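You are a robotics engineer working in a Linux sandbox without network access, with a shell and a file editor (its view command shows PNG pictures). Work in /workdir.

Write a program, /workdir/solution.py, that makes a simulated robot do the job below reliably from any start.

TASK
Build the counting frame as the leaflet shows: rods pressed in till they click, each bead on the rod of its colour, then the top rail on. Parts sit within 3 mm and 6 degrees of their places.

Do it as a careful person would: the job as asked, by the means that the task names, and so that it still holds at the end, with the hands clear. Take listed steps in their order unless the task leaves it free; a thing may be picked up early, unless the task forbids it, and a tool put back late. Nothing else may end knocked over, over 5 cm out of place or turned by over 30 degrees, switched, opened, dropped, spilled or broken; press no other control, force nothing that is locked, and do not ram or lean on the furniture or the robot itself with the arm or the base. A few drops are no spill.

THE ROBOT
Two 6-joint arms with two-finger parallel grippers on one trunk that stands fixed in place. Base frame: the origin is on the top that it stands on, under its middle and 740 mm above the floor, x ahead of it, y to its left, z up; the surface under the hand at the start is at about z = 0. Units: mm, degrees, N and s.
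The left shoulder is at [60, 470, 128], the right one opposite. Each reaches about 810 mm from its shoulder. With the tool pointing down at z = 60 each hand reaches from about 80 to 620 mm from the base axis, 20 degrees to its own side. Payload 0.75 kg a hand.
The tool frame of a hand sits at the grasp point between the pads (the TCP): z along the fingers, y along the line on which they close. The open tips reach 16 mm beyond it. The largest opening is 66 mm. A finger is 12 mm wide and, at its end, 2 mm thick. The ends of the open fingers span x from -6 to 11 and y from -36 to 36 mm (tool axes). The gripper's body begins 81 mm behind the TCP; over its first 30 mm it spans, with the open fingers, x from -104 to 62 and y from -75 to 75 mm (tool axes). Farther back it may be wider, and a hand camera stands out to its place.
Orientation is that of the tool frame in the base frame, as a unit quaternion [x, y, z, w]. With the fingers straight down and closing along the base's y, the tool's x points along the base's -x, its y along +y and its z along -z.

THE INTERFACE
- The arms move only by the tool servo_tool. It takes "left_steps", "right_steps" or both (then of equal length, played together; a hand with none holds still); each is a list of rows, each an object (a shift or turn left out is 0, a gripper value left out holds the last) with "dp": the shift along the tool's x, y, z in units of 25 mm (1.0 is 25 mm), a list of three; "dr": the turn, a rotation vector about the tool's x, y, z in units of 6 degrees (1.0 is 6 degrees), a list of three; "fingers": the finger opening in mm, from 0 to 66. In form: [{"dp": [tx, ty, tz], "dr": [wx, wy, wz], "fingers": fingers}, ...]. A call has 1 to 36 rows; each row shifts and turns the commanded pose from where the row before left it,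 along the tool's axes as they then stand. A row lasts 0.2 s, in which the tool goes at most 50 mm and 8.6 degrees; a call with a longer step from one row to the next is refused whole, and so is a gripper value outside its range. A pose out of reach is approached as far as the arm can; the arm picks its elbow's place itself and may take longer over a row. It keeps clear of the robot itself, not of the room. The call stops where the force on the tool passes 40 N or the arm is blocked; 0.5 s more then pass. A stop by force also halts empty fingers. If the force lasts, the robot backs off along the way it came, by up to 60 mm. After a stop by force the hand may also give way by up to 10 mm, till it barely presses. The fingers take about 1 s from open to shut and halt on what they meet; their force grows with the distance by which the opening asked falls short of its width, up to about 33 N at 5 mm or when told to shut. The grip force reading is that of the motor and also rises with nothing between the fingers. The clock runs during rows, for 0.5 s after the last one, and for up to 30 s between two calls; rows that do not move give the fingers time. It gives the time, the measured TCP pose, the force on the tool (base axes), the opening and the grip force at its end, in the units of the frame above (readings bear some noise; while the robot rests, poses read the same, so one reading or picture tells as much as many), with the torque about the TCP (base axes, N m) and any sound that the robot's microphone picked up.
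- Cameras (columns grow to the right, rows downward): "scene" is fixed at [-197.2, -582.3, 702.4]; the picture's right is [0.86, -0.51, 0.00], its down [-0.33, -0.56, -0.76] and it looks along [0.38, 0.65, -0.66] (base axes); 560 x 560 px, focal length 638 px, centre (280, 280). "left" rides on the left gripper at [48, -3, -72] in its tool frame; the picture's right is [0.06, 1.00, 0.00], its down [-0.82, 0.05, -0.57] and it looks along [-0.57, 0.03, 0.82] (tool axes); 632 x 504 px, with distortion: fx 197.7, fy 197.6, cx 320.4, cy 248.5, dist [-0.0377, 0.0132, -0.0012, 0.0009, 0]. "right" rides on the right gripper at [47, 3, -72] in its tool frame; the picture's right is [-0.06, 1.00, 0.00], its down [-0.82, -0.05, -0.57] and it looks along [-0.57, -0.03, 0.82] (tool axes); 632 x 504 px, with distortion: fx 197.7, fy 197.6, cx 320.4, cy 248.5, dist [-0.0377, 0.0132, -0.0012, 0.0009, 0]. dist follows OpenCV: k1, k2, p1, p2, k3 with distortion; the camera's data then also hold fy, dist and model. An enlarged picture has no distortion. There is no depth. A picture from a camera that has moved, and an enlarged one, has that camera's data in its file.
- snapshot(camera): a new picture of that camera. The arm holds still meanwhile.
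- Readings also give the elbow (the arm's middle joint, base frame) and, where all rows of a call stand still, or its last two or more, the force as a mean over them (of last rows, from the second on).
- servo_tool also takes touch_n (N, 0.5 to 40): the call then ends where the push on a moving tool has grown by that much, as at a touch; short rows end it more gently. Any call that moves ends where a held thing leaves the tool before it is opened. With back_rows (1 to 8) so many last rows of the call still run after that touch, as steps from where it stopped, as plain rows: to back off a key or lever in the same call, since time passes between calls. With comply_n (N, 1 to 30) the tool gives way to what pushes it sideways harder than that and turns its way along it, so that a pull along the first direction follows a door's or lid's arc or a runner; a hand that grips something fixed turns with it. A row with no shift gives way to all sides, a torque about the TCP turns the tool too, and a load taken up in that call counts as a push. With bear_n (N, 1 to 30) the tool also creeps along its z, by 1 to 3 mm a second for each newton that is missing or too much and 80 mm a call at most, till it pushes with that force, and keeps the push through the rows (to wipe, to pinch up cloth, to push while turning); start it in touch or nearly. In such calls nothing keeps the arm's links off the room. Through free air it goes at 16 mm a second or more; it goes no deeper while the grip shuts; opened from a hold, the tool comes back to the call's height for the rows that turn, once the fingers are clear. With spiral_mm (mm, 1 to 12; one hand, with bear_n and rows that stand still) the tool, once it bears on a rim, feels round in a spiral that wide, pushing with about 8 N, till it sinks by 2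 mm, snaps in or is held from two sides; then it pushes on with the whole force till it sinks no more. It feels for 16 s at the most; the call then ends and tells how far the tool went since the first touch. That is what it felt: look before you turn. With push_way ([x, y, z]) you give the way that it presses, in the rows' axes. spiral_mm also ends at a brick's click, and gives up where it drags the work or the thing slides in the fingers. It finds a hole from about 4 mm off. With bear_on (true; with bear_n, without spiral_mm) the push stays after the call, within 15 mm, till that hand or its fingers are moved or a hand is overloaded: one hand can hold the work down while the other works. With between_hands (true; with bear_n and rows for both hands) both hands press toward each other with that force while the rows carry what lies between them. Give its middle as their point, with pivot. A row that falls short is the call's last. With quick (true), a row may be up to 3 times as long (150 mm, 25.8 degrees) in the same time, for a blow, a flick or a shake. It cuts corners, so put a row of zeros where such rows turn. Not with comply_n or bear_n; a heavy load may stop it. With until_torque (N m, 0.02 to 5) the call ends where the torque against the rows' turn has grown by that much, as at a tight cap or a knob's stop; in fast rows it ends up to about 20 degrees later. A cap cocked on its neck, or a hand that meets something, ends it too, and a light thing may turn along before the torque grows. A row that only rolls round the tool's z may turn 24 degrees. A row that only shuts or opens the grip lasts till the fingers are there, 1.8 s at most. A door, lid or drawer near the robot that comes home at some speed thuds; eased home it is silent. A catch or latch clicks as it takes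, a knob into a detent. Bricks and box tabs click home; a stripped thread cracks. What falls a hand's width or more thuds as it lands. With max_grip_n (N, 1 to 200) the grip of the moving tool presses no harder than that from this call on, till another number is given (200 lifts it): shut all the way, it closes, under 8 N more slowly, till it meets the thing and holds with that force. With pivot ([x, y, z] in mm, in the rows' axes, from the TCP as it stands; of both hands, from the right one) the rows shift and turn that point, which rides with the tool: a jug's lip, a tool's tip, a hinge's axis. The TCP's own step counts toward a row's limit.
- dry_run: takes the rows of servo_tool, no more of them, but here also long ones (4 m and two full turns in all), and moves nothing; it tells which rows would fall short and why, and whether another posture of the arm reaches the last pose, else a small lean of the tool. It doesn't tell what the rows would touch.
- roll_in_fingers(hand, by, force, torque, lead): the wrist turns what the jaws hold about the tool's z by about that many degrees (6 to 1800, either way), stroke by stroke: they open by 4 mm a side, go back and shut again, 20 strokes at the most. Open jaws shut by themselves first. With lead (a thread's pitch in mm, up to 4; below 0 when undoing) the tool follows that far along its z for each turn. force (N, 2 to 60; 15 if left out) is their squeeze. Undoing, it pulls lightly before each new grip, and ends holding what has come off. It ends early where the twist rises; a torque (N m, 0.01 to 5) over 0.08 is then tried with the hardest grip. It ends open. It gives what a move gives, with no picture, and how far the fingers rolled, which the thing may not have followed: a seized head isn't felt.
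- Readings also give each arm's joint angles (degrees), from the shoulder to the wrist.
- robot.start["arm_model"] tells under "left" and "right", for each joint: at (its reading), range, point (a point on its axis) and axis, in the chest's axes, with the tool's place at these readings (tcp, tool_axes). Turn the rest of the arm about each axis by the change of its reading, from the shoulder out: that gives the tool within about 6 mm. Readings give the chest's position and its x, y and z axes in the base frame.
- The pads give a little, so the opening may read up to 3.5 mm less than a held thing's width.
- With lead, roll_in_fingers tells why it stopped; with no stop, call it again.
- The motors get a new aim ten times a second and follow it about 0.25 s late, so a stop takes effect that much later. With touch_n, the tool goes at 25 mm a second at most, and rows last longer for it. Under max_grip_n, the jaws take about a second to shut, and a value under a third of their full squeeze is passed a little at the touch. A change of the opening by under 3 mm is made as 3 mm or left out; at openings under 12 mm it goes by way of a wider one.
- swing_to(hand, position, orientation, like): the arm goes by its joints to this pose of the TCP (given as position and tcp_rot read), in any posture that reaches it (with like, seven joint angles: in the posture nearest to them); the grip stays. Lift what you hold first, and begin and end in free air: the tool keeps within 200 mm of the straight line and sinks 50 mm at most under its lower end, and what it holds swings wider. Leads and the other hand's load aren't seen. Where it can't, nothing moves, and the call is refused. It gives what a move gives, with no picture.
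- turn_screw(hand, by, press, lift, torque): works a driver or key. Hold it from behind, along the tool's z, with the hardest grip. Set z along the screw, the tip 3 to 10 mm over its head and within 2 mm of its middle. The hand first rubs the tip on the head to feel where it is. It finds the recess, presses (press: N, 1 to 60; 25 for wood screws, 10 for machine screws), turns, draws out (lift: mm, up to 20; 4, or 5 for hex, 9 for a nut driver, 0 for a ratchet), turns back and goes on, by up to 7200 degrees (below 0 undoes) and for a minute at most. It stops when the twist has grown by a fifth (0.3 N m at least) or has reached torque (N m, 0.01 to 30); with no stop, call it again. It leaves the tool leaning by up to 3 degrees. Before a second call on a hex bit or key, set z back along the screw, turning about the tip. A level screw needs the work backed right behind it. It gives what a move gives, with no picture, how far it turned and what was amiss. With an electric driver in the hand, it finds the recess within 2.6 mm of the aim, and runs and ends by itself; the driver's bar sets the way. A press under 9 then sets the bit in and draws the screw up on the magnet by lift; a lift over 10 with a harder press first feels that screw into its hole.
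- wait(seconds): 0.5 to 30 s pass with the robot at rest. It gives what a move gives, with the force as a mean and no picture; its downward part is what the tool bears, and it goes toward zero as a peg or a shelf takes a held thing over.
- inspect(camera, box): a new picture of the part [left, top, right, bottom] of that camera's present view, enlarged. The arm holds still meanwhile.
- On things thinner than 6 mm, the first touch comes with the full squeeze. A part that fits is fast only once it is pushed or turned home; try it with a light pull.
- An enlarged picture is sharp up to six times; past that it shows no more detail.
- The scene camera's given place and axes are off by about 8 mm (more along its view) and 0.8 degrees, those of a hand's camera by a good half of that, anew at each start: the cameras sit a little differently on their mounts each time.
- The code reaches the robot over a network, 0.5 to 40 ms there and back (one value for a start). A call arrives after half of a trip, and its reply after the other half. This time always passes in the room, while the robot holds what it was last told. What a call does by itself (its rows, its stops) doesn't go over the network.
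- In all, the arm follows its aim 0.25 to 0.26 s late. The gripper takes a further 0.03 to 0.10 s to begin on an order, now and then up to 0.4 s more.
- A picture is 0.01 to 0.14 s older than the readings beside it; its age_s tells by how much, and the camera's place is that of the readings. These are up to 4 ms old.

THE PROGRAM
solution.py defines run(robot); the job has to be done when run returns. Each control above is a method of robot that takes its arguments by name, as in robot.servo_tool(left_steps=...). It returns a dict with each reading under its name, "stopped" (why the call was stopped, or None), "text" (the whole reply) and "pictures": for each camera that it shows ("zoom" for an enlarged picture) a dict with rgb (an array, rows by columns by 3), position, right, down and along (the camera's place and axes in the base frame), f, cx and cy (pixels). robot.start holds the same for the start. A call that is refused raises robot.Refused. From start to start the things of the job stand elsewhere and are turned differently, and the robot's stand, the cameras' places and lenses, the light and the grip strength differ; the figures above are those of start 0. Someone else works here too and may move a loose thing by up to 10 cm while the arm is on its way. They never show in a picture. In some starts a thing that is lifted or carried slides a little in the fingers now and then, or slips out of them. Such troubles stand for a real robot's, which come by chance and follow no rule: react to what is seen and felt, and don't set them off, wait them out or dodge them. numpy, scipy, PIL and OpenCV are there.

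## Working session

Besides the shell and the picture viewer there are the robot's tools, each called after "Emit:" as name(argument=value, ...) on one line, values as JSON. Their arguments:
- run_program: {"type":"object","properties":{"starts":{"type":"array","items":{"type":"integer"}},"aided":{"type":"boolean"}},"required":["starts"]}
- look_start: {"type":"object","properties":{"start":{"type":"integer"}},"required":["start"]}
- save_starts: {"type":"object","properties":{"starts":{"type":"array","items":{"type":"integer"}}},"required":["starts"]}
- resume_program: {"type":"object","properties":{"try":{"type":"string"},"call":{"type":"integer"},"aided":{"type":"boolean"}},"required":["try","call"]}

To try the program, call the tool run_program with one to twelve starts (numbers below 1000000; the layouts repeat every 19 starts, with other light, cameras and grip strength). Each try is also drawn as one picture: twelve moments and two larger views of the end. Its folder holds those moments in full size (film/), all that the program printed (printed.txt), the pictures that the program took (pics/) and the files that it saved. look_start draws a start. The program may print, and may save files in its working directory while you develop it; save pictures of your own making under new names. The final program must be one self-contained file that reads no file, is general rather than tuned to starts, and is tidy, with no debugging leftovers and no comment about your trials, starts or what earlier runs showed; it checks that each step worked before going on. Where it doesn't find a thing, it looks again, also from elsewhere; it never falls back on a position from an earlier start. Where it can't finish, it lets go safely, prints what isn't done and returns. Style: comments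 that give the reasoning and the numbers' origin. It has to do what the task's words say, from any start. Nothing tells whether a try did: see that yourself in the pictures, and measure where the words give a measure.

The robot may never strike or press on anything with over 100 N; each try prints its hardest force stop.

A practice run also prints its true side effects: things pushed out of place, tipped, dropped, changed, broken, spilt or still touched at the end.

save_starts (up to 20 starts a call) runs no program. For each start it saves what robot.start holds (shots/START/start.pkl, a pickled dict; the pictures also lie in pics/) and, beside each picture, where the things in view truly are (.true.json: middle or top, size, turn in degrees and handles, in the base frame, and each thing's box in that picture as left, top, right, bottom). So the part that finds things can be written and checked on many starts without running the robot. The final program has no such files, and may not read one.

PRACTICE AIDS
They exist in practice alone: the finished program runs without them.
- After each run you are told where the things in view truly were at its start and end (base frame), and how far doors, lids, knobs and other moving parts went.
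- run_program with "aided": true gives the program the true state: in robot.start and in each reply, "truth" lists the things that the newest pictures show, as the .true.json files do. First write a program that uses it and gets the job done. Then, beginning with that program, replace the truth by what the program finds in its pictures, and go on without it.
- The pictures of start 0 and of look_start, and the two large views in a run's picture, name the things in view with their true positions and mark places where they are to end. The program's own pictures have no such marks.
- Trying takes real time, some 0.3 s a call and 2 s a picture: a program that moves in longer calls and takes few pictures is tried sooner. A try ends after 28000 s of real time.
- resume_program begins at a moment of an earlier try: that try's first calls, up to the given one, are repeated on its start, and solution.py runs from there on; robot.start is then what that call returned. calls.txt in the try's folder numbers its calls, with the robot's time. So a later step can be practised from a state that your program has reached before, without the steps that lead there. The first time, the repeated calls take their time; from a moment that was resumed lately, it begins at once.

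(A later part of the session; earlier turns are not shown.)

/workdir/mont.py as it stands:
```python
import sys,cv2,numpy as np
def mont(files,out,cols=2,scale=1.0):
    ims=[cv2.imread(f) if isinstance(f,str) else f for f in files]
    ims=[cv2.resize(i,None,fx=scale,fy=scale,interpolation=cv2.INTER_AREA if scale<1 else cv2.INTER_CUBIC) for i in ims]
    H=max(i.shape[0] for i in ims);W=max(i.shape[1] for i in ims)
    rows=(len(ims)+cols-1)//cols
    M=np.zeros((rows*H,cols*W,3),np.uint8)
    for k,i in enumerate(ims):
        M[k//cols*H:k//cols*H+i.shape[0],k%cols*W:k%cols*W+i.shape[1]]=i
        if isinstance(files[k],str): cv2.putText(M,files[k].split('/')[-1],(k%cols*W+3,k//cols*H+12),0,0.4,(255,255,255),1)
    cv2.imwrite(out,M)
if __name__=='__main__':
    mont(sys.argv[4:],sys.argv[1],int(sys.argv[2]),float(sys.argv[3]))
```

```bash
cd /workdir; cat > dev/kin.py <<'EOF'
import numpy as np
from scipy.spatial.transform import Rotation as Rot
IDX=[0,1,3,4,5,6]
class Kin:
    def __init__(s,start,h):
        m=start['arm_model'][h]
        C=np.array(start['chest axes']).T; c=np.array(start['chest position'])
        s.q0=np.array(m['at'])[IDX]; s.pt=np.array(m['point'])[IDX]@C.T+c; s.ax=np.array(m['axis'])[IDX]@C.T
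        s.ax/=np.linalg.norm(s.ax,axis=1)[:,None]
        s.p0=C@np.array(m['tcp'])+c; s.R0=Rot.from_matrix(C@np.array(m['tool_axes']).T).as_matrix()
        s.rng=np.array(m['range'])[IDX]
    def fk(s,q,jac=False):
        R=np.eye(3);t=np.zeros(3);A=[];P=[]
        for i in range(6):
            A.append(R@s.ax[i]);P.append(R@s.pt[i]+t)
            Ri=Rot.from_rotvec(s.ax[i]*np.radians(q[i]-s.q0[i])).as_matrix()
            t=t+R@(s.pt[i]-Ri@s.pt[i]);R=R@Ri
        p=R@s.p0+t;R=R@s.R0
        if not jac: return p,R
        A=np.array(A);P=np.array(P)
        return p,R,np.vstack([np.cross(A,p-P).T*np.pi/180,A.T]),A,P
    def ik(s,p,R,q):
        q=np.array(q,float)
        for it in range(30):
            p1,R1,J,_,_=s.fk(q,True)
            e=np.r_[p-p1,np.degrees(Rot.from_matrix(R@R1.T).as_rotvec())]
            if np.abs(e).max()<1e-4: break
            d=np.linalg.solve(J,e); q+=d*min(1,20/np.abs(d).max())
        return q
def pose(r,h):
    return np.array(r[h+'_position'],float), Rot.from_quat(r[h+'_tcp_rot']).as_matrix()
EOF
python3 - <<'EOF'
import sys,pickle; sys.path.insert(0,'dev')
from kin import *
np.set_printoptions(precision=2,suppress=True,linewidth=200)
D=pickle.load(open('runs/003_start6/log.pkl','rb'))
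K={h:Kin(D['start'],h) for h in('left','right')}
for i,e in enumerate(D['log'][:50]):
    h=e['h'];r=e['r'];k=K[h]
    q=np.array(r[h+'_joint angles'])[IDX]
    p,R=pose(r,h); pf,Rf=k.fk(q)
    qr=k.ik(p,R,q); qc=k.ik(*e['cmd'],q)
    _,_,J,_,_=k.fk(q,True)
    J[:3]*=180/np.pi/1000
    tau=J.T@np.r_[r[h+'_contact_force'],r[h+'_moment']]
    print(i,h[0],'qc',qc.round(1),'qr-qc',(qr-qc),'tau',tau, 'fk',np.abs(pf-p).max().round(1))
for i in (43,48,50):
    print([l for l in D['log'][i]['r']['text'].split('\n') if not l.startswith(('right_','chest','truth'))])
EOF
```

```text
0 r qc [ 20.2 -27.7 102.6   0.  105.2  20.2] qr-qc [ 0.42  0.03  0.12  0.15 -0.08  0.57] tau [ 0.53  0.21 -2.64  0.45 -1.96  0.06] fk 0.1
1 l qc [ 64.6  28.9  49.9   0.  101.2  64.6] qr-qc [-0.09 -0.05 -1.06 -0.17  0.66 -0.01] tau [-0.4  -1.95 -2.21 -0.15 -0.86 -0.03] fk 0.7
2 l qc [64.6 28.  55.2  0.  96.7 64.5] qr-qc [-0.1   0.71 -0.31 -0.14  0.16  0.  ] tau [ 0.07 -1.49 -3.61  0.07 -2.39 -0.06] fk 0.2
3 l qc [ 64.6  28.9  49.9   0.  101.2  64.6] qr-qc [-0.06 -0.05  0.75 -0.15 -0.38  0.02] tau [-0.12  1.52  1.84 -0.05  0.81 -0.03] fk 0.6
4 l qc [ 63.5  30.2  47.7   0.  102.1  63.5] qr-qc [ 0.23 -0.73  0.3  -0.11 -0.13  0.44] tau [0.28 1.95 4.91 0.12 3.69 0.04] fk 0.4
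5 l qc [ 64.6  28.9  49.9   0.  101.2  64.6] qr-qc [-0.12  0.73 -0.89 -0.2   0.57 -0.04] tau [-0.17 -1.65 -3.23 -0.06 -2.09 -0.  ] fk 0.4
6 l qc [64.1 26.4 54.1  0.  99.5 64. ] qr-qc [ 0.32  1.58 -0.12 -0.18 -0.02  0.52] tau [ 0.08 -1.65 -5.42  0.03 -4.05  0.01] fk 0.4
7 l qc [ 64.6  28.9  49.9   0.  101.2  64.6] qr-qc [-0.05 -0.7   0.27 -0.22 -0.18  0.02] tau [-0.24  1.63  4.76 -0.06  3.59 -0.05] fk 0.0
8 l qc [ 64.5  28.5  50.6   0.  100.9  64.5] qr-qc [ 0.04 -0.29 -0.41 -0.22  0.09  0.11] tau [-0.14 -2.24 -2.2  -0.05 -0.77 -0.03] fk 0.4
9 l qc [ 64.4  28.1  51.2   0.  100.7  64.4] qr-qc [ 0.09 -0.1  -0.18 -0.16  0.08  0.18] tau [-0.09 -2.06 -2.71 -0.02 -1.26 -0.02] fk 0.2
10 l qc [ 64.4  27.8  51.8   0.  100.4  64.3] qr-qc [ 0.15  0.37 -0.3  -0.15  0.24  0.24] tau [ 0.36 -2.12 -3.38  0.18 -1.89  0.02] fk 0.1
11 l qc [ 64.3  27.4  52.5   0.  100.2  64.2] qr-qc [ 0.27  0.7  -0.2  -0.19  0.17  0.35] tau [ 0.4  -1.44 -3.73  0.15 -2.59 -0.01] fk 0.4
12 l qc [64.2 27.  53.1  0.  99.9 64.2] qr-qc [ 0.27  1.13 -0.42 -0.08  0.27  0.37] tau [ 0.37 -1.22 -4.02  0.16 -2.96  0.03] fk 0.4
13 l qc [64.1 26.6 53.7  0.  99.7 64.1] qr-qc [ 0.36  1.43 -0.24 -0.18  0.24  0.44] tau [ 0.46 -1.37 -4.93  0.23 -3.76  0.05] fk 0.5
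14 l qc [64.  26.3 54.3  0.  99.5 64. ] qr-qc [ 0.37  1.57 -0.16 -0.18  0.03  0.46] tau [ 0.25 -0.94 -5.05  0.11 -4.12  0.05] fk 0.7
15 l qc [64.  25.9 54.9  0.  99.2 63.9] qr-qc [ 0.39  1.79 -0.53 -0.18  0.18  0.48] tau [-0.06 -0.89 -4.97  0.01 -4.03  0.04] fk 0.3
16 l qc [63.9 25.5 55.5  0.  99.  63.9] qr-qc [ 0.4   1.66 -0.34 -0.18  0.12  0.48] tau [-0.15 -0.66 -4.9  -0.11 -4.08 -0.01] fk 0.3
17 l qc [63.8 25.2 56.   0.  98.8 63.8] qr-qc [ 0.41  1.73 -0.47 -0.19  0.17  0.5 ] tau [ 0.33 -1.27 -5.03  0.14 -3.83  0.02] fk 0.3
18 l qc [63.7 24.8 56.6  0.  98.6 63.7] qr-qc [ 0.4   1.44 -0.1  -0.19  0.1   0.61] tau [ 0.47 -1.44 -5.39  0.2  -4.01  0.02] fk 0.1
19 l qc [63.7 24.5 57.2  0.  98.4 63.6] qr-qc [ 0.41  1.48 -0.14 -0.19  0.1   0.62] tau [ 0.25 -1.1  -4.98  0.09 -3.78  0.05] fk 0.4
20 l qc [63.5 24.7 56.9  0.  98.5 63.5] qr-qc [ 0.36  1.28  0.18 -0.19 -0.03  0.56] tau [ 0.45 -1.12 -4.91  0.23 -3.71  0.01] fk 0.6
21 l qc [63.3 24.8 56.6  0.  98.6 63.3] qr-qc [ 0.37  1.08  0.47 -0.15 -0.21  0.58] tau [ 0.58  1.46  0.04  0.25 -0.77  0.03] fk 0.2
22 l qc [63.2 25.  56.3  0.  98.7 63.1] qr-qc [ 0.33  0.86  0.78 -0.15 -0.31  0.54] tau [ 0.08  1.77  0.91  0.03 -0.22  0.05] fk 0.2
23 l qc [63.  25.2 56.   0.  98.8 63. ] qr-qc [ 0.4   0.6   1.08 -0.2  -0.5   0.6 ] tau [0.57 2.81 2.31 0.24 0.4  0.03] fk 0.3
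24 l qc [62.8 25.4 55.8  0.  98.9 62.8] qr-qc [ 0.26  0.51  0.94 -0.11 -0.48  0.48] tau [0.73 2.68 2.71 0.32 0.78 0.07] fk 0.3
25 l qc [62.7 25.6 55.5  0.  99.  62.7] qr-qc [ 0.23  0.3   0.68 -0.16 -0.41  0.44] tau [0.42 2.44 2.98 0.16 1.16 0.01] fk 0.2
26 l qc [62.5 25.7 55.2  0.  99.1 62.5] qr-qc [ 0.3   0.1   0.58 -0.16 -0.37  0.5 ] tau [0.48 2.24 3.53 0.15 1.81 0.02] fk 0.4
27 l qc [62.4 25.9 54.9  0.  99.2 62.3] qr-qc [ 0.28 -0.01  0.61 -0.26 -0.35  0.47] tau [0.17 2.12 3.47 0.09 1.88 0.05] fk 0.2
28 l qc [62.4 25.9 55.3  0.  98.9 62.3] qr-qc [ 0.25 -0.02  0.3  -0.21 -0.13  0.45] tau [0.32 0.91 1.39 0.11 0.74 0.02] fk 0.2
29 l qc [62.4 25.8 55.6  0.  98.6 62.3] qr-qc [ 0.25  0.13 -0.22 -0.21  0.23  0.44] tau [ 0.19 -1.91 -2.77  0.04 -1.28  0.04] fk 0.2
30 l qc [62.4 25.7 56.   0.  98.3 62.3] qr-qc [ 0.19  0.19 -0.26 -0.16  0.13  0.4 ] tau [ 0.6  -2.32 -3.42  0.21 -1.66  0.03] fk 0.5
31 l qc [62.4 25.7 56.4  0.  97.9 62.3] qr-qc [ 0.19  0.25 -0.38 -0.16  0.18  0.4 ] tau [ 0.32 -1.64 -3.05  0.13 -1.69  0.04] fk 0.7
32 l qc [62.4 25.6 56.8  0.  97.6 62.3] qr-qc [ 0.17  0.27 -0.11 -0.16  0.15  0.38] tau [ 0.05 -1.45 -3.11  0.03 -1.83  0.01] fk 0.7
33 l qc [62.4 25.6 57.2  0.  97.3 62.3] qr-qc [ 0.23  0.26 -0.25 -0.21  0.14  0.43] tau [-0.03 -1.9  -3.29 -0.05 -1.75  0.03] fk 0.7
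34 l qc [62.4 25.5 57.5  0.  97.  62.3] qr-qc [ 0.2   0.33 -0.18 -0.16  0.16  0.41] tau [-0.07 -1.66 -3.29 -0.06 -1.88  0.03] fk 0.6
35 l qc [62.4 25.5 57.9  0.  96.7 62.3] qr-qc [ 0.16  0.26  0.05 -0.16 -0.01  0.37] tau [-0.06 -1.27 -3.31 -0.04 -2.12  0.03] fk 0.3
36 l qc [ 72.8  27.9  50.5 -11.5 104.   47. ] qr-qc [ 0.02 -0.98  0.82 -0.18 -0.52  0.33] tau [-0.67  1.7   4.5   0.23  3.22 -0.01] fk 0.3
37 l qc [ 60.9  36.   47.6   4.5 101.7  32.8] qr-qc [ 0.29 -0.57  0.05 -0.53 -0.09  0.18] tau [ 0.05  1.21  3.29 -0.15  2.53  0.03] fk 0.5
38 l qc [ 71.7  15.   73.9 -14.2  87.3  93.9] qr-qc [ 0.17  1.47 -0.33 -0.38  0.06  0.12] tau [ 0.64 -0.41 -4.51 -0.22 -3.41 -0.04] fk 0.5
39 l qc [ 76.3  26.9  55.3  -8.6  93.3 -14.8] qr-qc [ 0.03 -0.71  0.48 -0.66 -0.11  0.21] tau [-0.3   0.53  3.06  0.04  2.55  0.03] fk 0.5
40 l qc [60.3 26.5 55.9  6.4 89.2 34. ] qr-qc [ 0.29 -0.08  0.04 -0.43  0.01  0.07] tau [ 0.15 -1.55 -2.82  0.06 -1.62 -0.03] fk 0.7
41 l qc [ 66.9  38.3  39.1  -7.2 106.6  52.5] qr-qc [-0.   -1.18  1.37 -0.21 -1.    0.11] tau [-0.94  1.95  4.97 -0.    4.25 -0.06] fk 0.4
42 l qc [ 64.8  47.3  25.2  12.1 116.9  15.6] qr-qc [ 0.19 -1.09  1.06 -0.62 -0.65  0.12] tau [1.25 1.71 3.81 0.06 4.01 0.06] fk 0.4
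43 l qc [ 67.   50.9  11.3  -5.  115.1  33.5] qr-qc [-0.41 -2.34  4.09  2.31 -1.   -2.32] tau [ 0.11 -0.56  0.31  0.09  1.08 -0.06] fk 0.7
44 l qc [ 76.5  30.9  56.8  -5.4 102.6 -58. ] qr-qc [-0.42 -0.14  2.51  1.58 -0.14 -2.59] tau [-0.15 -0.66 -4.22 -0.08 -3.21  0.03] fk 0.4
45 l qc [ 68.8  33.7  49.2   1.6  86.7 -14. ] qr-qc [-0.21 -1.87  2.97  2.24  0.34 -3.06] tau [ 0.99  1.78  4.68  0.13  3.92 -0.02] fk 0.3
46 l qc [72.8 34.8 41.1 -8.7 95.5  1.5] qr-qc [-0.44 -2.74  4.87  2.35 -1.83 -2.51] tau [-1.07  2.65  4.74 -0.12  3.33 -0.03] fk 0.6
47 l qc [ 78.1  44.7  23.3 -10.9 121.4 -36.6] qr-qc [-0.13 -4.82  8.41  1.74 -3.42 -1.7 ] tau [-0.64  2.48  4.57  0.07  3.95  0.02] fk 0.5
48 l qc [ 68.3  48.4  17.9   1.7 127.3   7.2] qr-qc [  7.18  -1.26   0.1   -8.61  -0.8  -34.73] tau [ 0.11  0.82  1.82 -0.    2.29  0.03] fk 0.3
49 l qc [ 65.8  19.5  65.4  -2.5  90.5 105.4] qr-qc [  0.82   2.43  -0.73   3.82  -1.08 -36.45] tau [-0.21 -0.47 -4.68  0.04 -3.6  -0.04] fk 0.3
['t: 48.8', 'left_position: [283.1, -22.6, 214.2]', 'left_tcp_rot: [0.294, 0.955, 0.001, 0.028]', 'left_contact_force: [-2.9, 6.2, -0.6]', 'left_moment: [-0.29, -0.07, -0.07]', 'left_width: 66.0', 'left_finger_force: 0.0', 'left_joint angles: [66.5, 49.4, 0.0, 13.7, -2.7, 114.9, 31.1]', 'left_elbow: [166.2, 226.0, 277.8]', 'left hand out of reach, approached as far as the arm can: row 4 (row 4: the arm is stretched; short by 8.0 mm and 4.0 degrees)', "left joints allow a turn about the tool's z of: [200.0, -140.0]"]
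['t: 59.2', 'left_position: [202.0, -1.3, 220.1]', 'left_tcp_rot: [0.758, 0.642, 0.088, -0.071]', 'left_contact_force: [-4.3, 13.7, -5.0]', 'left_moment: [-0.28, -0.19, -0.03]', 'left_width: 66.0', 'left_finger_force: 0.0', 'left_joint angles: [75.5, 47.2, 0.0, 17.9, -6.9, 126.6, -27.7]', 'left_elbow: [125.1, 218.0, 288.0]', 'left hand out of reach, approached as far as the arm can: row 3 (row 3: joint 5 at its end (1 is at the shoulder); short by 8.0 mm and 7.0 degrees)', "left joints allow a turn about the tool's z of: [140.0, -200.0]"]
['t: 65.5', 'left_position: [212.9, -27.9, 212.6]', 'left_tcp_rot: [0.603, 0.796, -0.003, -0.043]', 'left_contact_force: [-3.8, 13.0, -4.3]', 'left_moment: [-0.34, -0.07, 0.01]', 'left_width: 66.0', 'left_finger_force: 0.1', 'left_joint angles: [71.8, 47.6, 0.0, 17.6, 3.5, 118.6, -1.1]', 'left_elbow: [142.0, 221.2, 286.0]', 'left hand out of reach, approached as far as the arm can: row 11 (row 11: the arm is stretched; short by 7.0 mm and 7.0 degrees)', "left joints allow a turn about the tool's z of: [170.0, -170.0]"]
```

```bash
cd /workdir; cat > dev/vis0.py <<'EOF'
import numpy as np, cv2
from scipy.spatial.transform import Rotation as Rot
from scipy.ndimage import map_coordinates, gaussian_filter1d
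def T(R=None,p=None):
    M=np.eye(4)
    if R is not None: M[:3,:3]=R
    if p is not None: M[:3,3]=p
    return M
def inv(M): return T(M[:3,:3].T,-M[:3,:3].T@M[:3,3])
def app(M,P): return np.asarray(P,float)@M[:3,:3].T+M[:3,3]
def rz(a): return Rot.from_euler('z',a,degrees=True).as_matrix()
def rv(v): return Rot.from_rotvec(v,degrees=True).as_matrix()
def vr(R): return Rot.from_matrix(R).as_rotvec(degrees=True)
class Pic:
    def __init__(s,d):
        s.rgb=d['rgb']; s.f=np.array([d['f'],d.get('fy',d['f'])]); s.c=np.array([d['cx'],d['cy']])-0.5
        s.dist=np.array(d.get('dist',[0]*5),float)
        s.T=T(Rot.from_matrix(np.array([d['right'],d['down'],d['along']]).T).as_matrix(),d['position'])
        s.img=s.rgb.astype(np.float32)
    def px(s,P):
        P=np.asarray(P,float); z=np.maximum(P[...,2],1e-3); x=P[...,0]/z;y=P[...,1]/z
        k1,k2,p1,p2,k3=s.dist; r2=x*x+y*y; g=1+r2*(k1+r2*(k2+r2*k3))
        return np.stack([x*g+2*p1*x*y+p2*(r2+2*x*x),y*g+p1*(r2+2*y*y)+2*p2*x*y],-1)*s.f+s.c
    def ray(s,uv):
        uv=np.asarray(uv,float); n=(uv-s.c)/s.f; P=np.concatenate([n,np.ones(n.shape[:-1]+(1,))],-1)
        for _ in range(8): P[...,:2]+=(uv-s.px(P))/s.f
        return P
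    def at(s,uv):
        uv=np.asarray(uv,np.float32); sh=uv.shape[:-1]; u=uv.reshape(-1,2)
        return np.stack([map_coordinates(s.img[...,k],[u[:,1],u[:,0]],order=1,mode='nearest') for k in range(3)],-1).reshape(sh+(3,))
def circle(c,r,n=24):
    a=np.arange(n)*2*np.pi/n
    d=np.stack([np.cos(a),np.sin(a),0*a],1)
    return np.array(c)+r*d, d
def line(a,b,out,n):
    t=(np.arange(n)+.5)/n
    return np.array(a)+t[:,None]*(np.array(b,float)-a), np.tile(np.array(out,float),(n,1))
def base_model(pitch=55,dy=-24,rh=5.5,rd=5.5,L=105,W=38):
    parts=[line([-L,W,28],[L,W,28],[0,1,0],50),line([-L,-W,28],[L,-W,28],[0,-1,0],50),line([L,-W,28],[L,W,28],[1,0,0],24),line([-L,-W,28],[-L,W,28],[-1,0,0],24)]
    parts+=[circle([k*pitch,0,28],rh,16) for k in(-1,0,1)]+[circle([k*pitch,dy,28],rd,16) for k in(-1,0,1)]
    return np.vstack([p[0] for p in parts]),np.vstack([p[1] for p in parts]),np.concatenate([[i]*len(p[0]) for i,p in enumerate(parts)])
def edges(pic,M,P,N,reach):
    uv=pic.px(app(M,P)); tan=np.cross([0,0,1],N)
    t=pic.px(app(M,P+0.2*tan))-uv; t/=np.linalg.norm(t,axis=1)[:,None]+1e-9
    n=np.stack([t[:,1],-t[:,0]],1); n*=np.sign(((pic.px(app(M,P+0.2*N))-uv)*n).sum(1))[:,None]
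    s=np.arange(-reach-2,reach+2.01,0.25)
    pr=sum(pic.at(uv[:,None]+s[None,:,None]*n[:,None]+k*t[:,None]) for k in(-1,0,1))/3
    g=np.linalg.norm(gaussian_filter1d(pr,3,axis=1,order=1),axis=2)*4
    g2=g*np.exp(-0.5*(s/reach)**2); g2[:,:8]=0;g2[:,-8:]=0
    i=g2.argmax(1);a=np.arange(len(i))
    for _ in range(3):
        i=np.clip(i+np.array([g[a,i-1],g[a,i],g[a,i+1]]).argmax(0)-1,2,len(s)-3)
    d=(g[a,i-1]-g[a,i+1])/(2*(g[a,i-1]-2*g[a,i]+g[a,i+1])-1e-9)
    off=s[i]+0.25*np.clip(d,-1,1)
    H,W=pic.rgb.shape[:2]
    ok=(g[a,i]>4)&(uv[:,0]>5)&(uv[:,0]<W-5)&(uv[:,1]>5)&(uv[:,1]<H-5)&(pr[:,[0,-1]].max(2).max(1)>60)
    return uv+off[:,None]*n,n,ok
def fit(pic,M,P,N,reaches=(5,3,2,1.5)):
    from scipy.optimize import least_squares
    for reach in reaches:
        e,n,ok=edges(pic,M,P,N,reach)
        if ok.sum()<20: return None
        f=lambda x:((pic.px(app(M@T(rv(x[3:]),x[:3]),P[ok]))-e[ok])*n[ok]).sum(1)
        r=least_squares(f,np.zeros(6),loss='cauchy',f_scale=reach/6)
        M=M@T(rv(r.x[3:]),r.x[:3])
    res=np.full(len(P),np.nan);res[ok]=r.fun
    return M,res,e,ok
def blobs(pic):
    I=cv2.GaussianBlur(pic.img,(0,0),0.6);R,G,B=I[...,0],I[...,1],I[...,2]
    out={}
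    for name,m in dict(r=(R>1.9*G)&(R>70)&(G<1.4*B+10),b=(B>1.5*R)&(B>1.25*G)&(B>60),y=(G>2.3*B)&(G>0.72*R)&(R>G)&(G>80)).items():
        n,lab,st,c=cv2.connectedComponentsWithStats(m.astype(np.uint8))
        out[name]=[(c[i],st[i,4]) for i in range(1,n) if st[i,4]>8]
    return out
EOF
cat > dev/a1.py <<'EOF'
import sys,pickle; sys.path.insert(0,'dev')
from kin import *
from vis0 import *
np.set_printoptions(precision=2,suppress=True,linewidth=200)
D=pickle.load(open(sys.argv[1]+'/log.pkl','rb'))
tb=[t for t in D['start']['truth'] if t['name'].startswith('count')][0]
TB=T(rz(tb['yaw']),np.array(tb['centre'])*[1,1,0])
P,N,G=base_model()
dots=np.array([[-55,-24,28],[0,-24,28],[55,-24,28.]])
out=[];RES=[]
for i,e in enumerate(D['log']):
    if 'pic' not in e: continue
    pic=Pic(e['pic']); M=inv(pic.T)@TB
    pr=pic.px(app(M,dots)); B=blobs(pic); best=None
    for cr,_ in B['r']:
        for cb,_ in B['b']:
            for cy,_ in B['y']:
                d=np.array([cr,cb,cy])-pr; s=np.abs(d-d.mean(0)).max()+0.1*np.abs(d).max()
                if best is None or s<best[0]: best=(s,np.array([cr,cb,cy]))
    if best is None or best[0]>12: continue
    from scipy.optimize import least_squares
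    r=least_squares(lambda x:np.r_[(pic.px(app(T(rv(x[3:]),x[:3])@M,dots))-best[1]).ravel(),x[:3]/8,x[3:]/5],np.zeros(6))
    M=T(rv(r.x[3:]),r.x[:3])@M
    F=fit(pic,M,P,N)
    if F is None: continue
    M,res,ed,ok=F
    good=(np.abs(res)<0.5).mean()
    Tc=TB@inv(M)
    q=np.array(e['r'][e['h']+'_joint angles'])[IDX]
    if good>0.6: out.append(dict(h=e['h'],q=q,Tc=Tc,Tr=pic.T,i=i,r=e['r'],cmd=e['cmd'],M=M)); RES.append(res)
    if i%3==1 or i<20: print(i,e['h'][0],q,'dp',Tc[:3,3]-pic.T[:3,3],'dr',vr(Tc[:3,:3]@pic.T[:3,:3].T),round(good,2),np.nanmedian(np.abs(res)).round(2))
RES=np.array(RES)
print([np.nanmedian(RES[:,G==g]).round(2) for g in range(10)])
pickle.dump(out,open(sys.argv[1]+'/pnp.pkl','wb'))
EOF
python3 dev/a1.py runs/003_start6
```

```text
1 l [ 64.5  28.8  49.1  -0.1 101.7  64.5] dp [ 37.04 -89.46 -28.83] dr [20.44 10.31 -3.73] 0.44 0.33
2 l [64.5 28.7 55.  -0.1 96.9 64.5] dp [ 21.45 -71.31 -30.11] dr [19.36  7.73 -4.21] 0.32 1.08
3 l [ 64.5  28.8  50.9  -0.1 100.6  64.5] dp [ 40.37 -96.55 -37.33] dr [23.4  11.45 -3.67] 0.43 0.15
4 l [ 63.8  29.5  48.1  -0.1 101.9  63.9] dp [ 33.97 -78.63 -22.97] dr [17.99  9.31 -3.77] 0.45 0.13
5 l [ 64.5  29.5  49.3  -0.1 101.5  64.5] dp [ 31.06 -70.71 -17.22] dr [16.41  8.63 -3.78] 0.45 0.14
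6 l [64.4 28.1 53.8 -0.1 99.6 64.5] dp [ 14.83 -39.22   0.04] dr [ 9.23  5.55 -3.79] 0.5 0.14
7 l [ 64.5  28.1  50.4  -0.1 100.8  64.5] dp [ 36.04 -84.13 -23.5 ] dr [19.26  9.69 -3.76] 0.45 0.14
8 l [ 64.5  28.1  50.4  -0.1 100.9  64.5] dp [ 39.26 -95.4  -33.16] dr [22.15 10.88 -3.7 ] 0.45 0.18
9 l [ 64.5  28.1  50.9  -0.1 100.8  64.5] dp [ 36.87 -88.74 -26.25] dr [20.34 10.35 -3.68] 0.44 0.17
10 l [ 64.5  28.1  51.6  -0.1 100.6  64.5] dp [ 37.31 -90.56 -28.13] dr [21.14 10.67 -3.66] 0.45 0.19
11 l [ 64.5  28.1  52.2  -0.1 100.3  64.5] dp [ 34.55 -84.75 -23.2 ] dr [19.78 10.08 -3.66] 0.44 0.22
12 l [ 64.5  28.1  52.8  -0.1 100.1  64.5] dp [ 37.78 -87.93 -26.53] dr [20.97 10.82 -3.61] 0.44 0.23
13 l [64.5 28.1 53.5 -0.1 99.9 64.5] dp [ 26.51 -67.57 -10.87] dr [15.69  8.51 -3.68] 0.46 0.19
14 l [64.4 27.9 53.9 -0.1 99.6 64.5] dp [ 39.76 -96.13 -33.22] dr [23.55 11.77 -3.59] 0.44 0.16
15 l [64.3 27.7 54.3 -0.1 99.5 64.4] dp [  43.19 -102.44  -39.94] dr [25.64 12.7  -3.54] 0.43 0.14
16 l [64.3 27.3 55.  -0.1 99.2 64.3] dp [ 39.16 -92.75 -27.45] dr [22.42 11.35 -3.59] 0.43 0.16
17 l [64.2 27.  55.5 -0.1 99.  64.3] dp [ 26.57 -67.85  -8.1 ] dr [15.59  8.47 -3.68] 0.46 0.17
18 l [64.1 26.3 56.5 -0.1 98.7 64.2] dp [ 13.08 -65.86 -22.25] dr [16.61  5.34 -4.31] 0.35 0.78
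19 l [64.1 26.  57.  -0.1 98.5 64.1] dp [-20.71  54.91 -21.37] dr [-12.01  -4.04  -4.01] 0.48 0.15
22 l [63.5 25.9 57.1 -0.1 98.4 63.6] dp [ 18.75 -71.57 -23.75] dr [17.89  6.78 -4.14] 0.38 0.63
25 l [62.9 25.9 56.1 -0.1 98.6 63. ] dp [  9.03 -70.24 -21.77] dr [17.2   4.47 -4.54] 0.34 0.78
28 l [62.6 25.9 55.5 -0.1 98.8 62.7] dp [-22.24  58.19 -23.15] dr [-12.41  -4.42  -4.  ] 0.45 0.15
31 l [62.6 25.9 56.2 -0.1 98.  62.7] dp [  5.47 -89.36 -27.74] dr [21.82  3.84 -5.22] 0.35 0.81
34 l [62.5 25.9 57.3 -0.1 97.1 62.6] dp [  8.9  -73.51 -26.04] dr [18.71  4.63 -4.66] 0.35 0.7
37 l [ 61.2  35.5  47.7   3.9 101.6  33. ] dp [ 26.37 -43.62 -17.72] dr [12.36  9.33 -3.16] 0.38 0.67
40 l [60.5 26.4 56.   5.9 89.1 34. ] dp [ 16.37 -58.73 -20.92] dr [14.81  5.36 -3.99] 0.39 0.59
43 l [ 66.5  49.4  13.7  -2.7 114.9  31.1] dp [ 29.9  -59.68 -27.92] dr [15.75  8.15 -4.18] 0.4 0.17
46 l [72.3 32.1 46.  -6.3 93.6 -1. ] dp [ 23.53 -60.86 -29.22] dr [17.15  5.62 -4.49] 0.35 0.79
49 l [66.6 21.9 64.6  1.2 89.4 69. ] dp [ 25.59 -64.38 -22.1 ] dr [16.97  7.6  -3.78] 0.4 0.62
52 l [ 78.9  34.   50.5  -7.2 107.4 -50.4] dp [ 39.54 -53.98 -18.68] dr [14.73  9.92 -3.23] 0.39 0.43
55 l [69.8  7.9 92.9  3.4 70.2 62.5] dp [ -6.8   29.42 -34.74] dr [-9.1  -3.49 -3.35] 0.46 0.24
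61 r [ 66.7  42.9  32.   -0.3 106.8  66.5] dp [ 4.76 -3.62 -2.27] dr [-2.86  0.32 -0.21] 0.53 0.12
64 r [ 66.6  47.   20.9  -0.3 114.1  66.5] dp [ 38.02 -76.32 -31.27] dr [15.22  8.09  0.1 ] 0.41 0.14
67 r [ 66.7  42.   28.8  -0.3 110.3  66.6] dp [ 4.38 -3.89 -2.53] dr [-2.74  0.31 -0.23] 0.6 0.13
70 r [ 66.7  43.9  22.4  -0.3 113.4  66.6] dp [ 3.45 -5.88 -3.45] dr [-2.51  0.24 -0.25] 0.61 0.14
73 r [ 66.8  49.1  12.9  -0.3 117.9  66.6] dp [ 29.41 -51.01 -11.48] dr [ 8.22  4.54 -0.13] 0.45 0.12
76 r [ 66.9  51.7  11.4  -0.3 118.7  66.8] dp [ 40.31 -89.02 -33.99] dr [18.7   8.5  -0.04] 0.42 0.22
79 r [ 67.   51.9  11.5  -0.3 118.4  66.9] dp [ 39.98 -85.74 -36.06] dr [17.53  8.96  0.09] 0.41 0.19
82 r [ 66.9  52.   11.3  -0.5 118.2  66.7] dp [ 35.1  -70.67 -24.59] dr [13.32  7.24  0.04] 0.44 0.14
85 r [ 66.6  52.   11.5  -0.5 118.1  66.2] dp [ 37.59 -82.78 -35.77] dr [16.81  8.58  0.09] 0.41 0.19
88 r [ 66.4  51.8  11.6  -0.5 117.9  66.1] dp [ 36.96 -77.65 -32.12] dr [15.31  8.13  0.1 ] 0.42 0.16
91 r [ 66.4  48.   18.3  -0.5 113.8  66.1] dp [ 36.76 -76.16 -41.38] dr [13.63  9.03  0.36] 0.4 0.17
94 r [ 66.3  47.4  23.   -0.5 111.3  66.1] dp [ 36.7  -74.27 -29.13] dr [15.67  8.29  0.11] 0.4 0.17
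97 r [63.6 12.8 79.2  8.3 79.8 93.4] dp [ 26.17 -42.41 -33.98] dr [8.65 5.09 0.2 ] 0.41 0.54
112 r [ 72.5  50.1  13.8  -1.5 122.1 -27.9] dp [ 31.91 -59.3  -40.4 ] dr [11.43  5.69 -0.15] 0.42 0.28
[np.float64(-0.08), np.float64(-0.09), np.float64(0.08), np.float64(0.02), np.float64(0.41), np.float64(0.6), np.float64(2.08), np.float64(1.64), np.float64(0.96), np.float64(2.0)]
```

```bash
cd /workdir; cat > dev/a2.py <<'EOF'
import sys,json; sys.path.insert(0,'dev')
from vis0 import *
np.set_printoptions(precision=2,suppress=True,linewidth=200)
def load(f):
    d=json.load(open(f+'.json')); d['rgb']=cv2.imread(f+'.png')[...,::-1]; return Pic(d)
pic=load('runs/002_start1/pics/010_zoom')
TB=T(rz(99),[257,55,0]); M=inv(pic.T)@TB
C=np.array([[-105,-38,28],[105,-38,28],[105,38,28],[-105,38,28.]])
print(pic.px(app(M,C)))
obs=np.array([[508,177],[42,228],[55,391],[532,338.]])
from scipy.optimize import least_squares
r=least_squares(lambda x:np.r_[(pic.px(app(M@T(rv(x[3:]),x[:3]),C))-obs).ravel(),x[3:5]],np.zeros(6)); M=M@T(rv(r.x[3:]),r.x[:3]); print(r.x,r.fun)
P,N,G=base_model()
M,res,e,ok=fit(pic,M,P[G<4],N[G<4]); print(np.nanmedian(np.abs(res)), vr((pic.T@M)[:3,:3]),(pic.T@M)[:3,3])
s=6
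xs,ys=np.meshgrid(np.arange(-110,110,1/s),np.arange(-45,45,1/s))
im=pic.at(pic.px(app(M,np.stack([xs,ys,0*xs+28],-1))))
cv2.imwrite('v/a.png',im[...,::-1])
R,Gc,B=im[...,0],im[...,1],im[...,2]
for name,m in dict(r=(R>1.9*Gc)&(R>120),b=B>R*1.1,y=(Gc>2.3*B)&(R>150),h=(R<120)&(R>Gc)&(np.abs(ys)<10)).items():
    n,lab,st,c=cv2.connectedComponentsWithStats(m.astype(np.uint8))
    for i in range(1,n):
        if 1000<st[i,4]<9000: print(name,c[i]/s-[110,45],st[i,2:4]/s,2*np.sqrt(st[i,4]/np.pi)/s)
EOF
python3 dev/a2.py
```

```text
[[508.74 185.14]
 [ 43.33 236.98]
 [ 56.54 400.63]
 [534.47 345.93]]
[ 0.16 -3.99  0.51 -0.16  0.26 -0.24] [-0.48  0.16  0.28 -0.23 -0.24  0.15  0.44 -0.08 -0.16  0.26]
0.06600740004339475 [-0.11 -0.3  98.93] [260.42  56.05   3.21]
r [-62.06 -28.13] [11.67 11.83] 11.77011197993511
b [ -0.03 -28.16] [11.83 11.83] 11.847981254502882
y [ 61.98 -28.2 ] [12.   11.83] 11.855441730813297
h [0.18 0.45] [11.5  11.17] 11.19410522824486
h [62.11  0.37] [11.83 11.17] 11.324465389895282
h [-61.79   0.53] [11.17 11.17] 11.10050871439046[ WARN:0@0.515] global loadsave.cpp:1063 imwrite_ Unsupported depth image for selected encoder is fallbacked to CV_8U.
```

View /workdir/v/a.png

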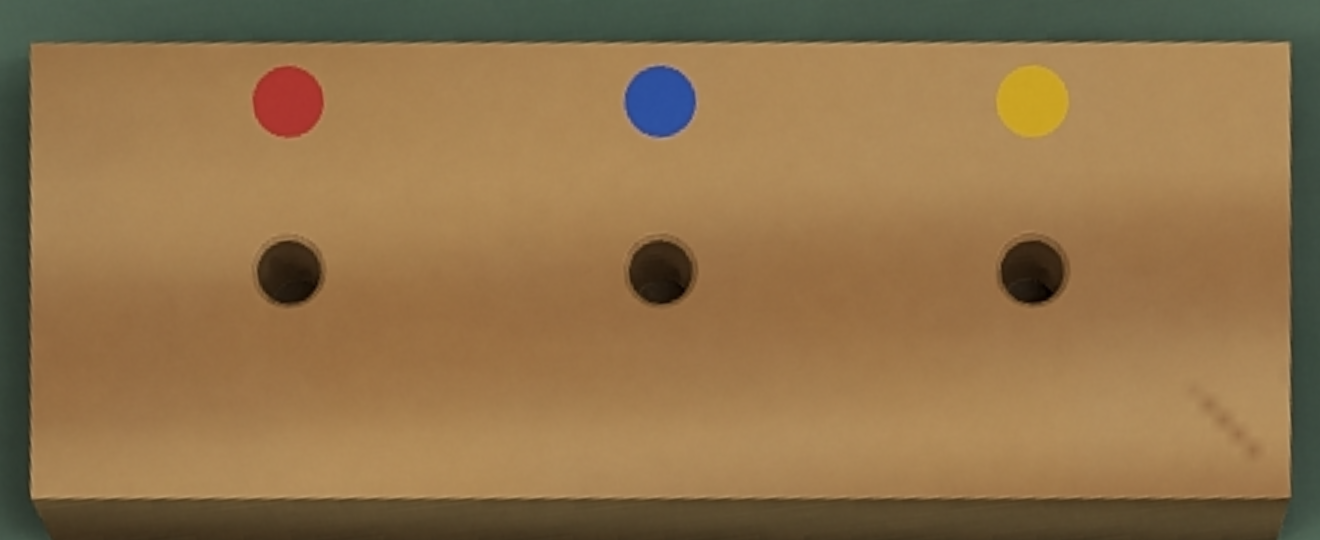

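```bash
cd /workdir; sed -i 's/pitch=55,dy=-24,rh=5.5,rd=5.5/pitch=62,dy=-28,rh=5.6,rd=6/' dev/vis0.py; sed -i 's/\[\[-55,-24,28\],\[0,-24,28\],\[55,-24,28.\]\]/[[-62,-28,28],[0,-28,28],[62,-28,28.]]/' dev/a1.py; python3 dev/a1.py runs/003_start6;  python3 dev/a1.py runs/003_start18 | awk 'NR%2==0'
```

```text
1 l [ 64.5  28.8  49.1  -0.1 101.7  64.5] dp [-5.11  5.81  2.29] dr [-0.53  0.86 -4.  ] 0.93 0.1
2 l [64.5 28.7 55.  -0.1 96.9 64.5] dp [-4.77  5.41  2.46] dr [-0.55  1.   -3.87] 0.91 0.1
3 l [ 64.5  28.8  50.9  -0.1 100.6  64.5] dp [-5.9   5.86  2.44] dr [-0.59  0.79 -3.96] 0.91 0.09
4 l [ 63.8  29.5  48.1  -0.1 101.9  63.9] dp [-5.25  6.09  2.03] dr [-0.59  0.82 -4.01] 0.91 0.11
5 l [ 64.5  29.5  49.3  -0.1 101.5  64.5] dp [-5.41  5.42  2.26] dr [-0.51  0.87 -4.  ] 0.91 0.1
6 l [64.4 28.1 53.8 -0.1 99.6 64.5] dp [-5.54  5.58  2.53] dr [-0.62  0.95 -3.91] 0.92 0.09
7 l [ 64.5  28.1  50.4  -0.1 100.8  64.5] dp [-5.88  6.    2.24] dr [-0.55  0.74 -3.98] 0.92 0.1
8 l [ 64.5  28.1  50.4  -0.1 100.9  64.5] dp [-6.01  6.1   2.12] dr [-0.58  0.72 -3.97] 0.93 0.09
9 l [ 64.5  28.1  50.9  -0.1 100.8  64.5] dp [-5.81  5.42  2.4 ] dr [-0.55  0.78 -3.97] 0.91 0.1
10 l [ 64.5  28.1  51.6  -0.1 100.6  64.5] dp [-5.58  5.39  2.32] dr [-0.51  0.87 -3.96] 0.93 0.1
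11 l [ 64.5  28.1  52.2  -0.1 100.3  64.5] dp [-5.65  5.47  2.43] dr [-0.55  0.86 -3.94] 0.91 0.11
12 l [ 64.5  28.1  52.8  -0.1 100.1  64.5] dp [-5.89  5.31  2.31] dr [-0.49  0.86 -3.94] 0.91 0.1
13 l [64.5 28.1 53.5 -0.1 99.9 64.5] dp [-5.07  5.4   2.66] dr [-0.53  1.04 -3.93] 0.91 0.09
14 l [64.4 27.9 53.9 -0.1 99.6 64.5] dp [-5.28  5.11  2.54] dr [-0.53  0.96 -3.93] 0.9 0.09
15 l [64.3 27.7 54.3 -0.1 99.5 64.4] dp [-5.41  5.37  2.61] dr [-0.53  1.   -3.92] 0.93 0.09
16 l [64.3 27.3 55.  -0.1 99.2 64.3] dp [-5.01  4.94  2.73] dr [-0.48  1.03 -3.94] 0.91 0.1
17 l [64.2 27.  55.5 -0.1 99.  64.3] dp [-5.27  5.    2.78] dr [-0.55  0.99 -3.91] 0.93 0.11
18 l [64.1 26.3 56.5 -0.1 98.7 64.2] dp [-4.8   5.18  2.58] dr [-0.58  1.09 -3.88] 0.95 0.1
19 l [64.1 26.  57.  -0.1 98.5 64.1] dp [-5.73  4.99  2.6 ] dr [-0.53  0.94 -3.89] 0.94 0.1
22 l [63.5 25.9 57.1 -0.1 98.4 63.6] dp [-4.57  5.29  2.69] dr [-0.58  1.15 -3.9 ] 0.93 0.11
25 l [62.9 25.9 56.1 -0.1 98.6 63. ] dp [-5.52  5.21  2.38] dr [-0.53  0.91 -3.91] 0.92 0.1
28 l [62.6 25.9 55.5 -0.1 98.8 62.7] dp [-5.82  5.38  2.45] dr [-0.57  0.74 -3.91] 0.89 0.1
31 l [62.6 25.9 56.2 -0.1 98.  62.7] dp [-5.66  4.92  2.27] dr [-0.47  0.85 -3.88] 0.88 0.11
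34 l [62.5 25.9 57.3 -0.1 97.1 62.6] dp [-4.43  4.7   2.59] dr [-0.42  1.11 -3.91] 0.91 0.1
37 l [ 61.2  35.5  47.7   3.9 101.6  33. ] dp [-1.29  8.33  2.69] dr [-1.3   1.08 -3.85] 0.95 0.09
40 l [60.5 26.4 56.   5.9 89.1 34. ] dp [-1.45  7.66  1.27] dr [-0.83  0.37 -3.78] 0.85 0.1
43 l [ 66.5  49.4  13.7  -2.7 114.9  31.1] dp [-1.61 10.35  1.95] dr [-0.86  0.66 -4.38] 0.83 0.1
46 l [72.3 32.1 46.  -6.3 93.6 -1. ] dp [3.48 7.48 0.44] dr [ 0.04  0.75 -4.  ] 0.91 0.12
49 l [66.6 21.9 64.6  1.2 89.4 69. ] dp [-5.65  4.84  1.97] dr [-0.3   0.66 -3.77] 0.91 0.08
52 l [ 78.9  34.   50.5  -7.2 107.4 -50.4] dp [8.01 2.16 0.93] dr [-0.12  2.27 -3.76] 0.88 0.1
55 l [69.8  7.9 92.9  3.4 70.2 62.5] dp [-4.23  6.04  2.02] dr [-0.34  0.49 -3.36] 0.87 0.08
61 r [ 66.7  42.9  32.   -0.3 106.8  66.5] dp [ 4.5  -3.22 -2.25] dr [-2.95  0.26 -0.22] 0.71 0.15
64 r [ 66.6  47.   20.9  -0.3 114.1  66.5] dp [ 3.52 -6.   -3.33] dr [-2.59  0.27 -0.24] 0.75 0.15
67 r [ 66.7  42.   28.8  -0.3 110.3  66.6] dp [ 3.76 -4.57 -2.61] dr [-2.59  0.2  -0.24] 0.77 0.16
70 r [ 66.7  43.9  22.4  -0.3 113.4  66.6] dp [ 2.93 -5.9  -3.5 ] dr [-2.5   0.14 -0.26] 0.77 0.15
73 r [ 66.8  49.1  12.9  -0.3 117.9  66.6] dp [ 1.79 -8.53 -0.54] dr [-1.59 -0.28 -0.25] 0.77 0.14
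76 r [ 66.9  51.7  11.4  -0.3 118.7  66.8] dp [ 2.54 -8.37  0.75] dr [-1.63 -0.18 -0.22] 0.77 0.15
79 r [ 67.   51.9  11.5  -0.3 118.4  66.9] dp [ 3.3  -8.34 -4.19] dr [-2.44  0.31 -0.24] 0.71 0.17
82 r [ 66.9  52.   11.3  -0.5 118.2  66.7] dp [ 2.95 -7.63 -4.45] dr [-2.55  0.25 -0.22] 0.74 0.13
85 r [ 66.6  52.   11.5  -0.5 118.1  66.2] dp [ 2.84 -7.01 -4.42] dr [-2.73  0.31 -0.23] 0.73 0.15
88 r [ 66.4  51.8  11.6  -0.5 117.9  66.1] dp [ 2.84 -7.14 -4.23] dr [-2.74  0.27 -0.23] 0.75 0.16
91 r [ 66.4  48.   18.3  -0.5 113.8  66.1] dp [  3.47  -6.16 -13.41] dr [-4.66  1.18 -0.24] 0.73 0.15
94 r [ 66.3  47.4  23.   -0.5 111.3  66.1] dp [ 4.96 -0.59 -3.1 ] dr [-3.82  0.42 -0.24] 0.67 0.13
97 r [63.6 12.8 79.2  8.3 79.8 93.4] dp [ 1.76  0.8  -3.42] dr [-3.29  0.24  0.03] 0.77 0.15
106 r [ 71.7  32.7  54.  -18.6 102.7  52.1] dp [ 7.63 -2.05  0.25] dr [-3.32  0.72 -0.77] 0.48 0.15
109 r [ 71.1  54.3  14.1 -22.  122.9  38.6] dp [ 5.26 -3.66 -1.54] dr [-3.57  0.82 -0.94] 0.52 0.12
112 r [ 72.5  50.1  13.8  -1.5 122.1 -27.9] dp [ 5.14 -6.3  -2.91] dr [-2.73 -0.23 -0.29] 0.75 0.14
[np.float64(-0.06), np.float64(-0.06), np.float64(0.04), np.float64(0.01), np.float64(0.44), np.float64(0.47), np.float64(0.38), np.float64(0.27), np.float64(0.37), np.float64(0.32)]
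2 l [60.1 22.  66.6  0.1 92.8 60.1] dp [-2.02 -2.01 -2.09] dr [-2.38 -0.66 -2.36] 0.98 0.07
4 l [59.3 22.1 61.7 -0.1 96.9 59.3] dp [-1.87 -1.78 -2.27] dr [-2.36 -0.72 -2.36] 0.98 0.09
6 l [59.8 20.1 65.8 -0.2 95.3 59.8] dp [-1.89 -1.73 -2.09] dr [-2.42 -0.64 -2.36] 0.96 0.07
8 l [60.2 20.1 63.9 -0.2 95.8 60.1] dp [-1.82 -2.11 -2.19] dr [-2.34 -0.65 -2.37] 0.96 0.09
10 l [60.2 20.1 64.2 -0.2 95.8 60.1] dp [-1.55 -2.08 -1.96] dr [-2.33 -0.58 -2.36] 0.98 0.08
12 l [60.  20.1 64.9 -0.2 95.6 60. ] dp [-1.87 -1.73 -2.11] dr [-2.42 -0.67 -2.36] 0.95 0.08
14 l [59.8 20.  66.  -0.2 95.2 59.8] dp [-2.27 -1.89 -2.03] dr [-2.37 -0.75 -2.38] 0.96 0.07
16 l [59.6 19.5 66.8 -0.2 95.  59.6] dp [-2.27 -1.75 -2.2 ] dr [-2.37 -0.72 -2.36] 0.97 0.08
18 l [59.4 19.  67.6 -0.2 94.6 59.4] dp [-1.33 -1.85 -2.12] dr [-2.41 -0.58 -2.35] 0.98 0.09
22 l [58.8 18.4 68.2 -0.2 94.5 58.7] dp [-2.14 -1.61 -2.19] dr [-2.35 -0.78 -2.38] 0.97 0.07
28 l [57.9 18.4 67.  -0.2 94.8 57.9] dp [-2.15 -1.7  -2.51] dr [-2.35 -0.8  -2.4 ] 0.98 0.07
34 l [57.9 18.3 68.5 -0.2 93.  57.9] dp [-1.71 -1.42 -2.27] dr [-2.43 -0.77 -2.39] 0.96 0.08
40 l [55.8 18.9 67.1  6.6 86.3 28.8] dp [-2.21 -2.05 -2.64] dr [-2.46 -1.21 -2.16] 0.69 0.07
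52 l [ 69.3  37.5  44.   -4.  113.4 -38.9] dp [-3.67 -3.34 -3.97] dr [-2.1   0.73 -2.29] 0.93 0.09
61 r [ 64.9  41.9  32.2  -0.4 107.7  64.9] dp [ 2.99 -3.48  4.89] dr [-0.82  1.05  1.04] 0.93 0.09
67 r [ 65.5  40.7  29.1  -0.4 111.2  65.5] dp [ 2.07 -2.86  4.73] dr [-0.96  0.9   1.06] 0.91 0.11
73 r [ 65.7  46.9  15.2  -0.4 117.7  65.5] dp [ 2.3  -2.72  5.1 ] dr [-1.06  0.92  1.1 ] 0.89 0.1
79 r [ 65.9  47.5  14.3  -0.4 118.   65.7] dp [ 2.37 -2.96  4.95] dr [-0.97  0.92  1.14] 0.91 0.1
85 r [ 65.2  48.7  12.1  -0.5 119.   65.1] dp [ 2.88 -3.71  4.67] dr [-0.81  0.97  1.21] 0.93 0.09
91 r [ 65.   48.8  17.5  -0.5 115.7  64.9] dp [ 3.03 -3.27  5.53] dr [-0.87  1.11  1.15] 0.93 0.1
97 r [62.  11.9 78.6  8.5 82.  92.2] dp [ 1.65 -2.95  4.83] dr [-0.58  1.1   1.07] 0.84 0.12
112 r [ 70.8  47.7  16.8  -0.9 124.7 -44.4] dp [4.98 3.09 3.51] dr [-0.56  0.26  1.26] 0.83 0.12
```

```bash
cd /workdir; cat > dev/a3.py <<'EOF'
import sys,pickle; sys.path.insert(0,'dev')
from kin import *
from vis0 import *
from scipy.optimize import least_squares
np.set_printoptions(precision=2,suppress=True,linewidth=200)
for run in sys.argv[1:]:
  D=pickle.load(open(run+'/log.pkl','rb')); O=pickle.load(open(run+'/pnp.pkl','rb'))
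  tb=[t for t in D['start']['truth'] if t['name'].startswith('count')][0]
  for h in('left','right'):
    k=Kin(D['start'],h); o=[e for e in O if e['h']==h]; o=o[:7]+[e for j,e in enumerate(o) if j>=7 and (j%5==0 or j>=35)]
    X=[inv(T(*pose(e['r'],h)[::-1]))@e['Tr'] for e in o]
    print(h,len(o),'mount',X[0][:3,3],np.std([x[:3,3] for x in X],0),np.std([vr(x[:3,:3]@X[0][:3,:3].T) for x in X],0), D['start']['pictures'][h]['f'],D['start']['pictures'][h]['cx'],D['start']['pictures'][h]['cy'],D['start']['pictures'][h]['dist'])
    def res(x):
        TB=T(rz(tb['yaw']+x[14]),np.array(tb['centre'])*[1,1,0]+[x[12],x[13],0]); out=[]
        for e in o:
            A=T(*k.fk(e['q'])[::-1]); B=T(*k.fk(e['q']+x[:6])[::-1])
            Tc=B@inv(A)@e['Tr']@T(rv(x[9:12]),x[6:9])
            E=Tc@e['M']@inv(TB)
            c=np.array(tb['centre'])
            out.append(np.r_[app(E,c)-c,vr(E[:3,:3])*3])
        return np.r_[np.ravel(out),x[:6]*0.1,x[6:9]*0.1,x[9:12]*0.6,x[12:]]
    r=least_squares(res,np.zeros(15),loss='soft_l1',f_scale=0.5)
    print(' dq',r.x[:6],'cam',r.x[6:12],'base',r.x[12:]); R=r.fun[:-15].reshape(-1,6)/[1,1,1,3,3,3]; print(' rms',R.std(0),'med',np.median(np.abs(R),0))
EOF
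python3 dev/a3.py runs/003_start6 runs/003_start18
python3 - <<'EOF'
import sys,pickle; sys.path.insert(0,'dev')
from vis0 import *
from mont import mont
D=pickle.load(open('runs/003_start6/log.pkl','rb')); O=pickle.load(open('runs/003_start6/pnp.pkl','rb'))
P,N,G=base_model()
ims=[]
for i in (1,61):
    e=[o for o in O if o['i']==i][0]; pic=Pic(D['log'][i]['pic'])
    M,res,ed,ok=fit(pic,e['M'],P,N)
    uv=pic.px(app(M,P)); x0,y0=(uv.min(0)-8).astype(int).clip(0);x1,y1=(uv.max(0)+8).astype(int)
    im=cv2.resize(pic.rgb[y0:y1,x0:x1,::-1],None,fx=4,fy=4,interpolation=cv2.INTER_CUBIC)
    for p,r in zip(uv,res): cv2.circle(im,tuple(((p-[x0,y0]+.5)*4-.5).round().astype(int)),1,(0,255,0) if abs(r)<.5 else (255,0,255),-1)
    ims.append(im)
mont(ims,'v/a.png',2)
EOF
```

```text
left 32 mount [ 47.37  -2.04 -72.07] [0.52 0.26 0.18] [0.05 0.05 0.05] 197.7 320.4 248.5 [-0.04  0.01 -0.    0.    0.  ]
 dq [-0.42 -0.08  0.28  1.31 -0.15 -3.77] cam [ 1.62 -3.57 -4.98 -0.25 -0.01  0.09] base [-0.01 -0.06  0.31]
 rms [0.13 0.12 0.15 0.18 0.11 0.02] med [0.08 0.07 0.1  0.08 0.06 0.02]
right 20 mount [ 46.79   3.51 -71.64] [0.41 0.63 0.17] [0.07 0.06 0.04] 197.7 320.4 248.5 [-0.04  0.01 -0.    0.    0.  ]
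 dq [-0.62  0.77 -1.21 -0.7   2.82 -0.61] cam [-1.23 -2.91  1.83 -0.1  -0.19 -0.15] base [-0.21 -0.97 -0.04]
 rms [1.49 3.11 3.65 0.79 0.35 0.12] med [0.43 0.87 0.83 0.28 0.16 0.06]
left 30 mount [ 48.03  -3.51 -72.43] [0.53 0.25 0.15] [0.05 0.05 0.04] 197.7 320.4 248.5 [-0.04  0.01 -0.    0.    0.  ]
 dq [ 0.67 -0.19 -0.05  0.35 -1.78 -2.4 ] cam [-0.79 -0.46  3.75  0.01 -0.43 -0.22] base [ 0.41 -2.86 -0.8 ]
 rms [0.22 0.35 0.37 0.13 0.12 0.06] med [0.13 0.18 0.25 0.05 0.09 0.02]
right 21 mount [ 48.17   2.3  -71.69] [0.45 0.62 0.15] [0.04 0.03 0.04] 197.7 320.4 248.5 [-0.04  0.01 -0.    0.    0.  ]
 dq [-0.24  0.28 -0.45  0.47  0.81 -0.75] cam [-1.98  3.81 -3.29  0.29 -0.47 -0.29] base [-0.23 -1.14 -0.42]
 rms [0.12 0.19 0.24 0.23 0.16 0.05] med [0.08 0.09 0.1  0.09 0.04 0.03]
```

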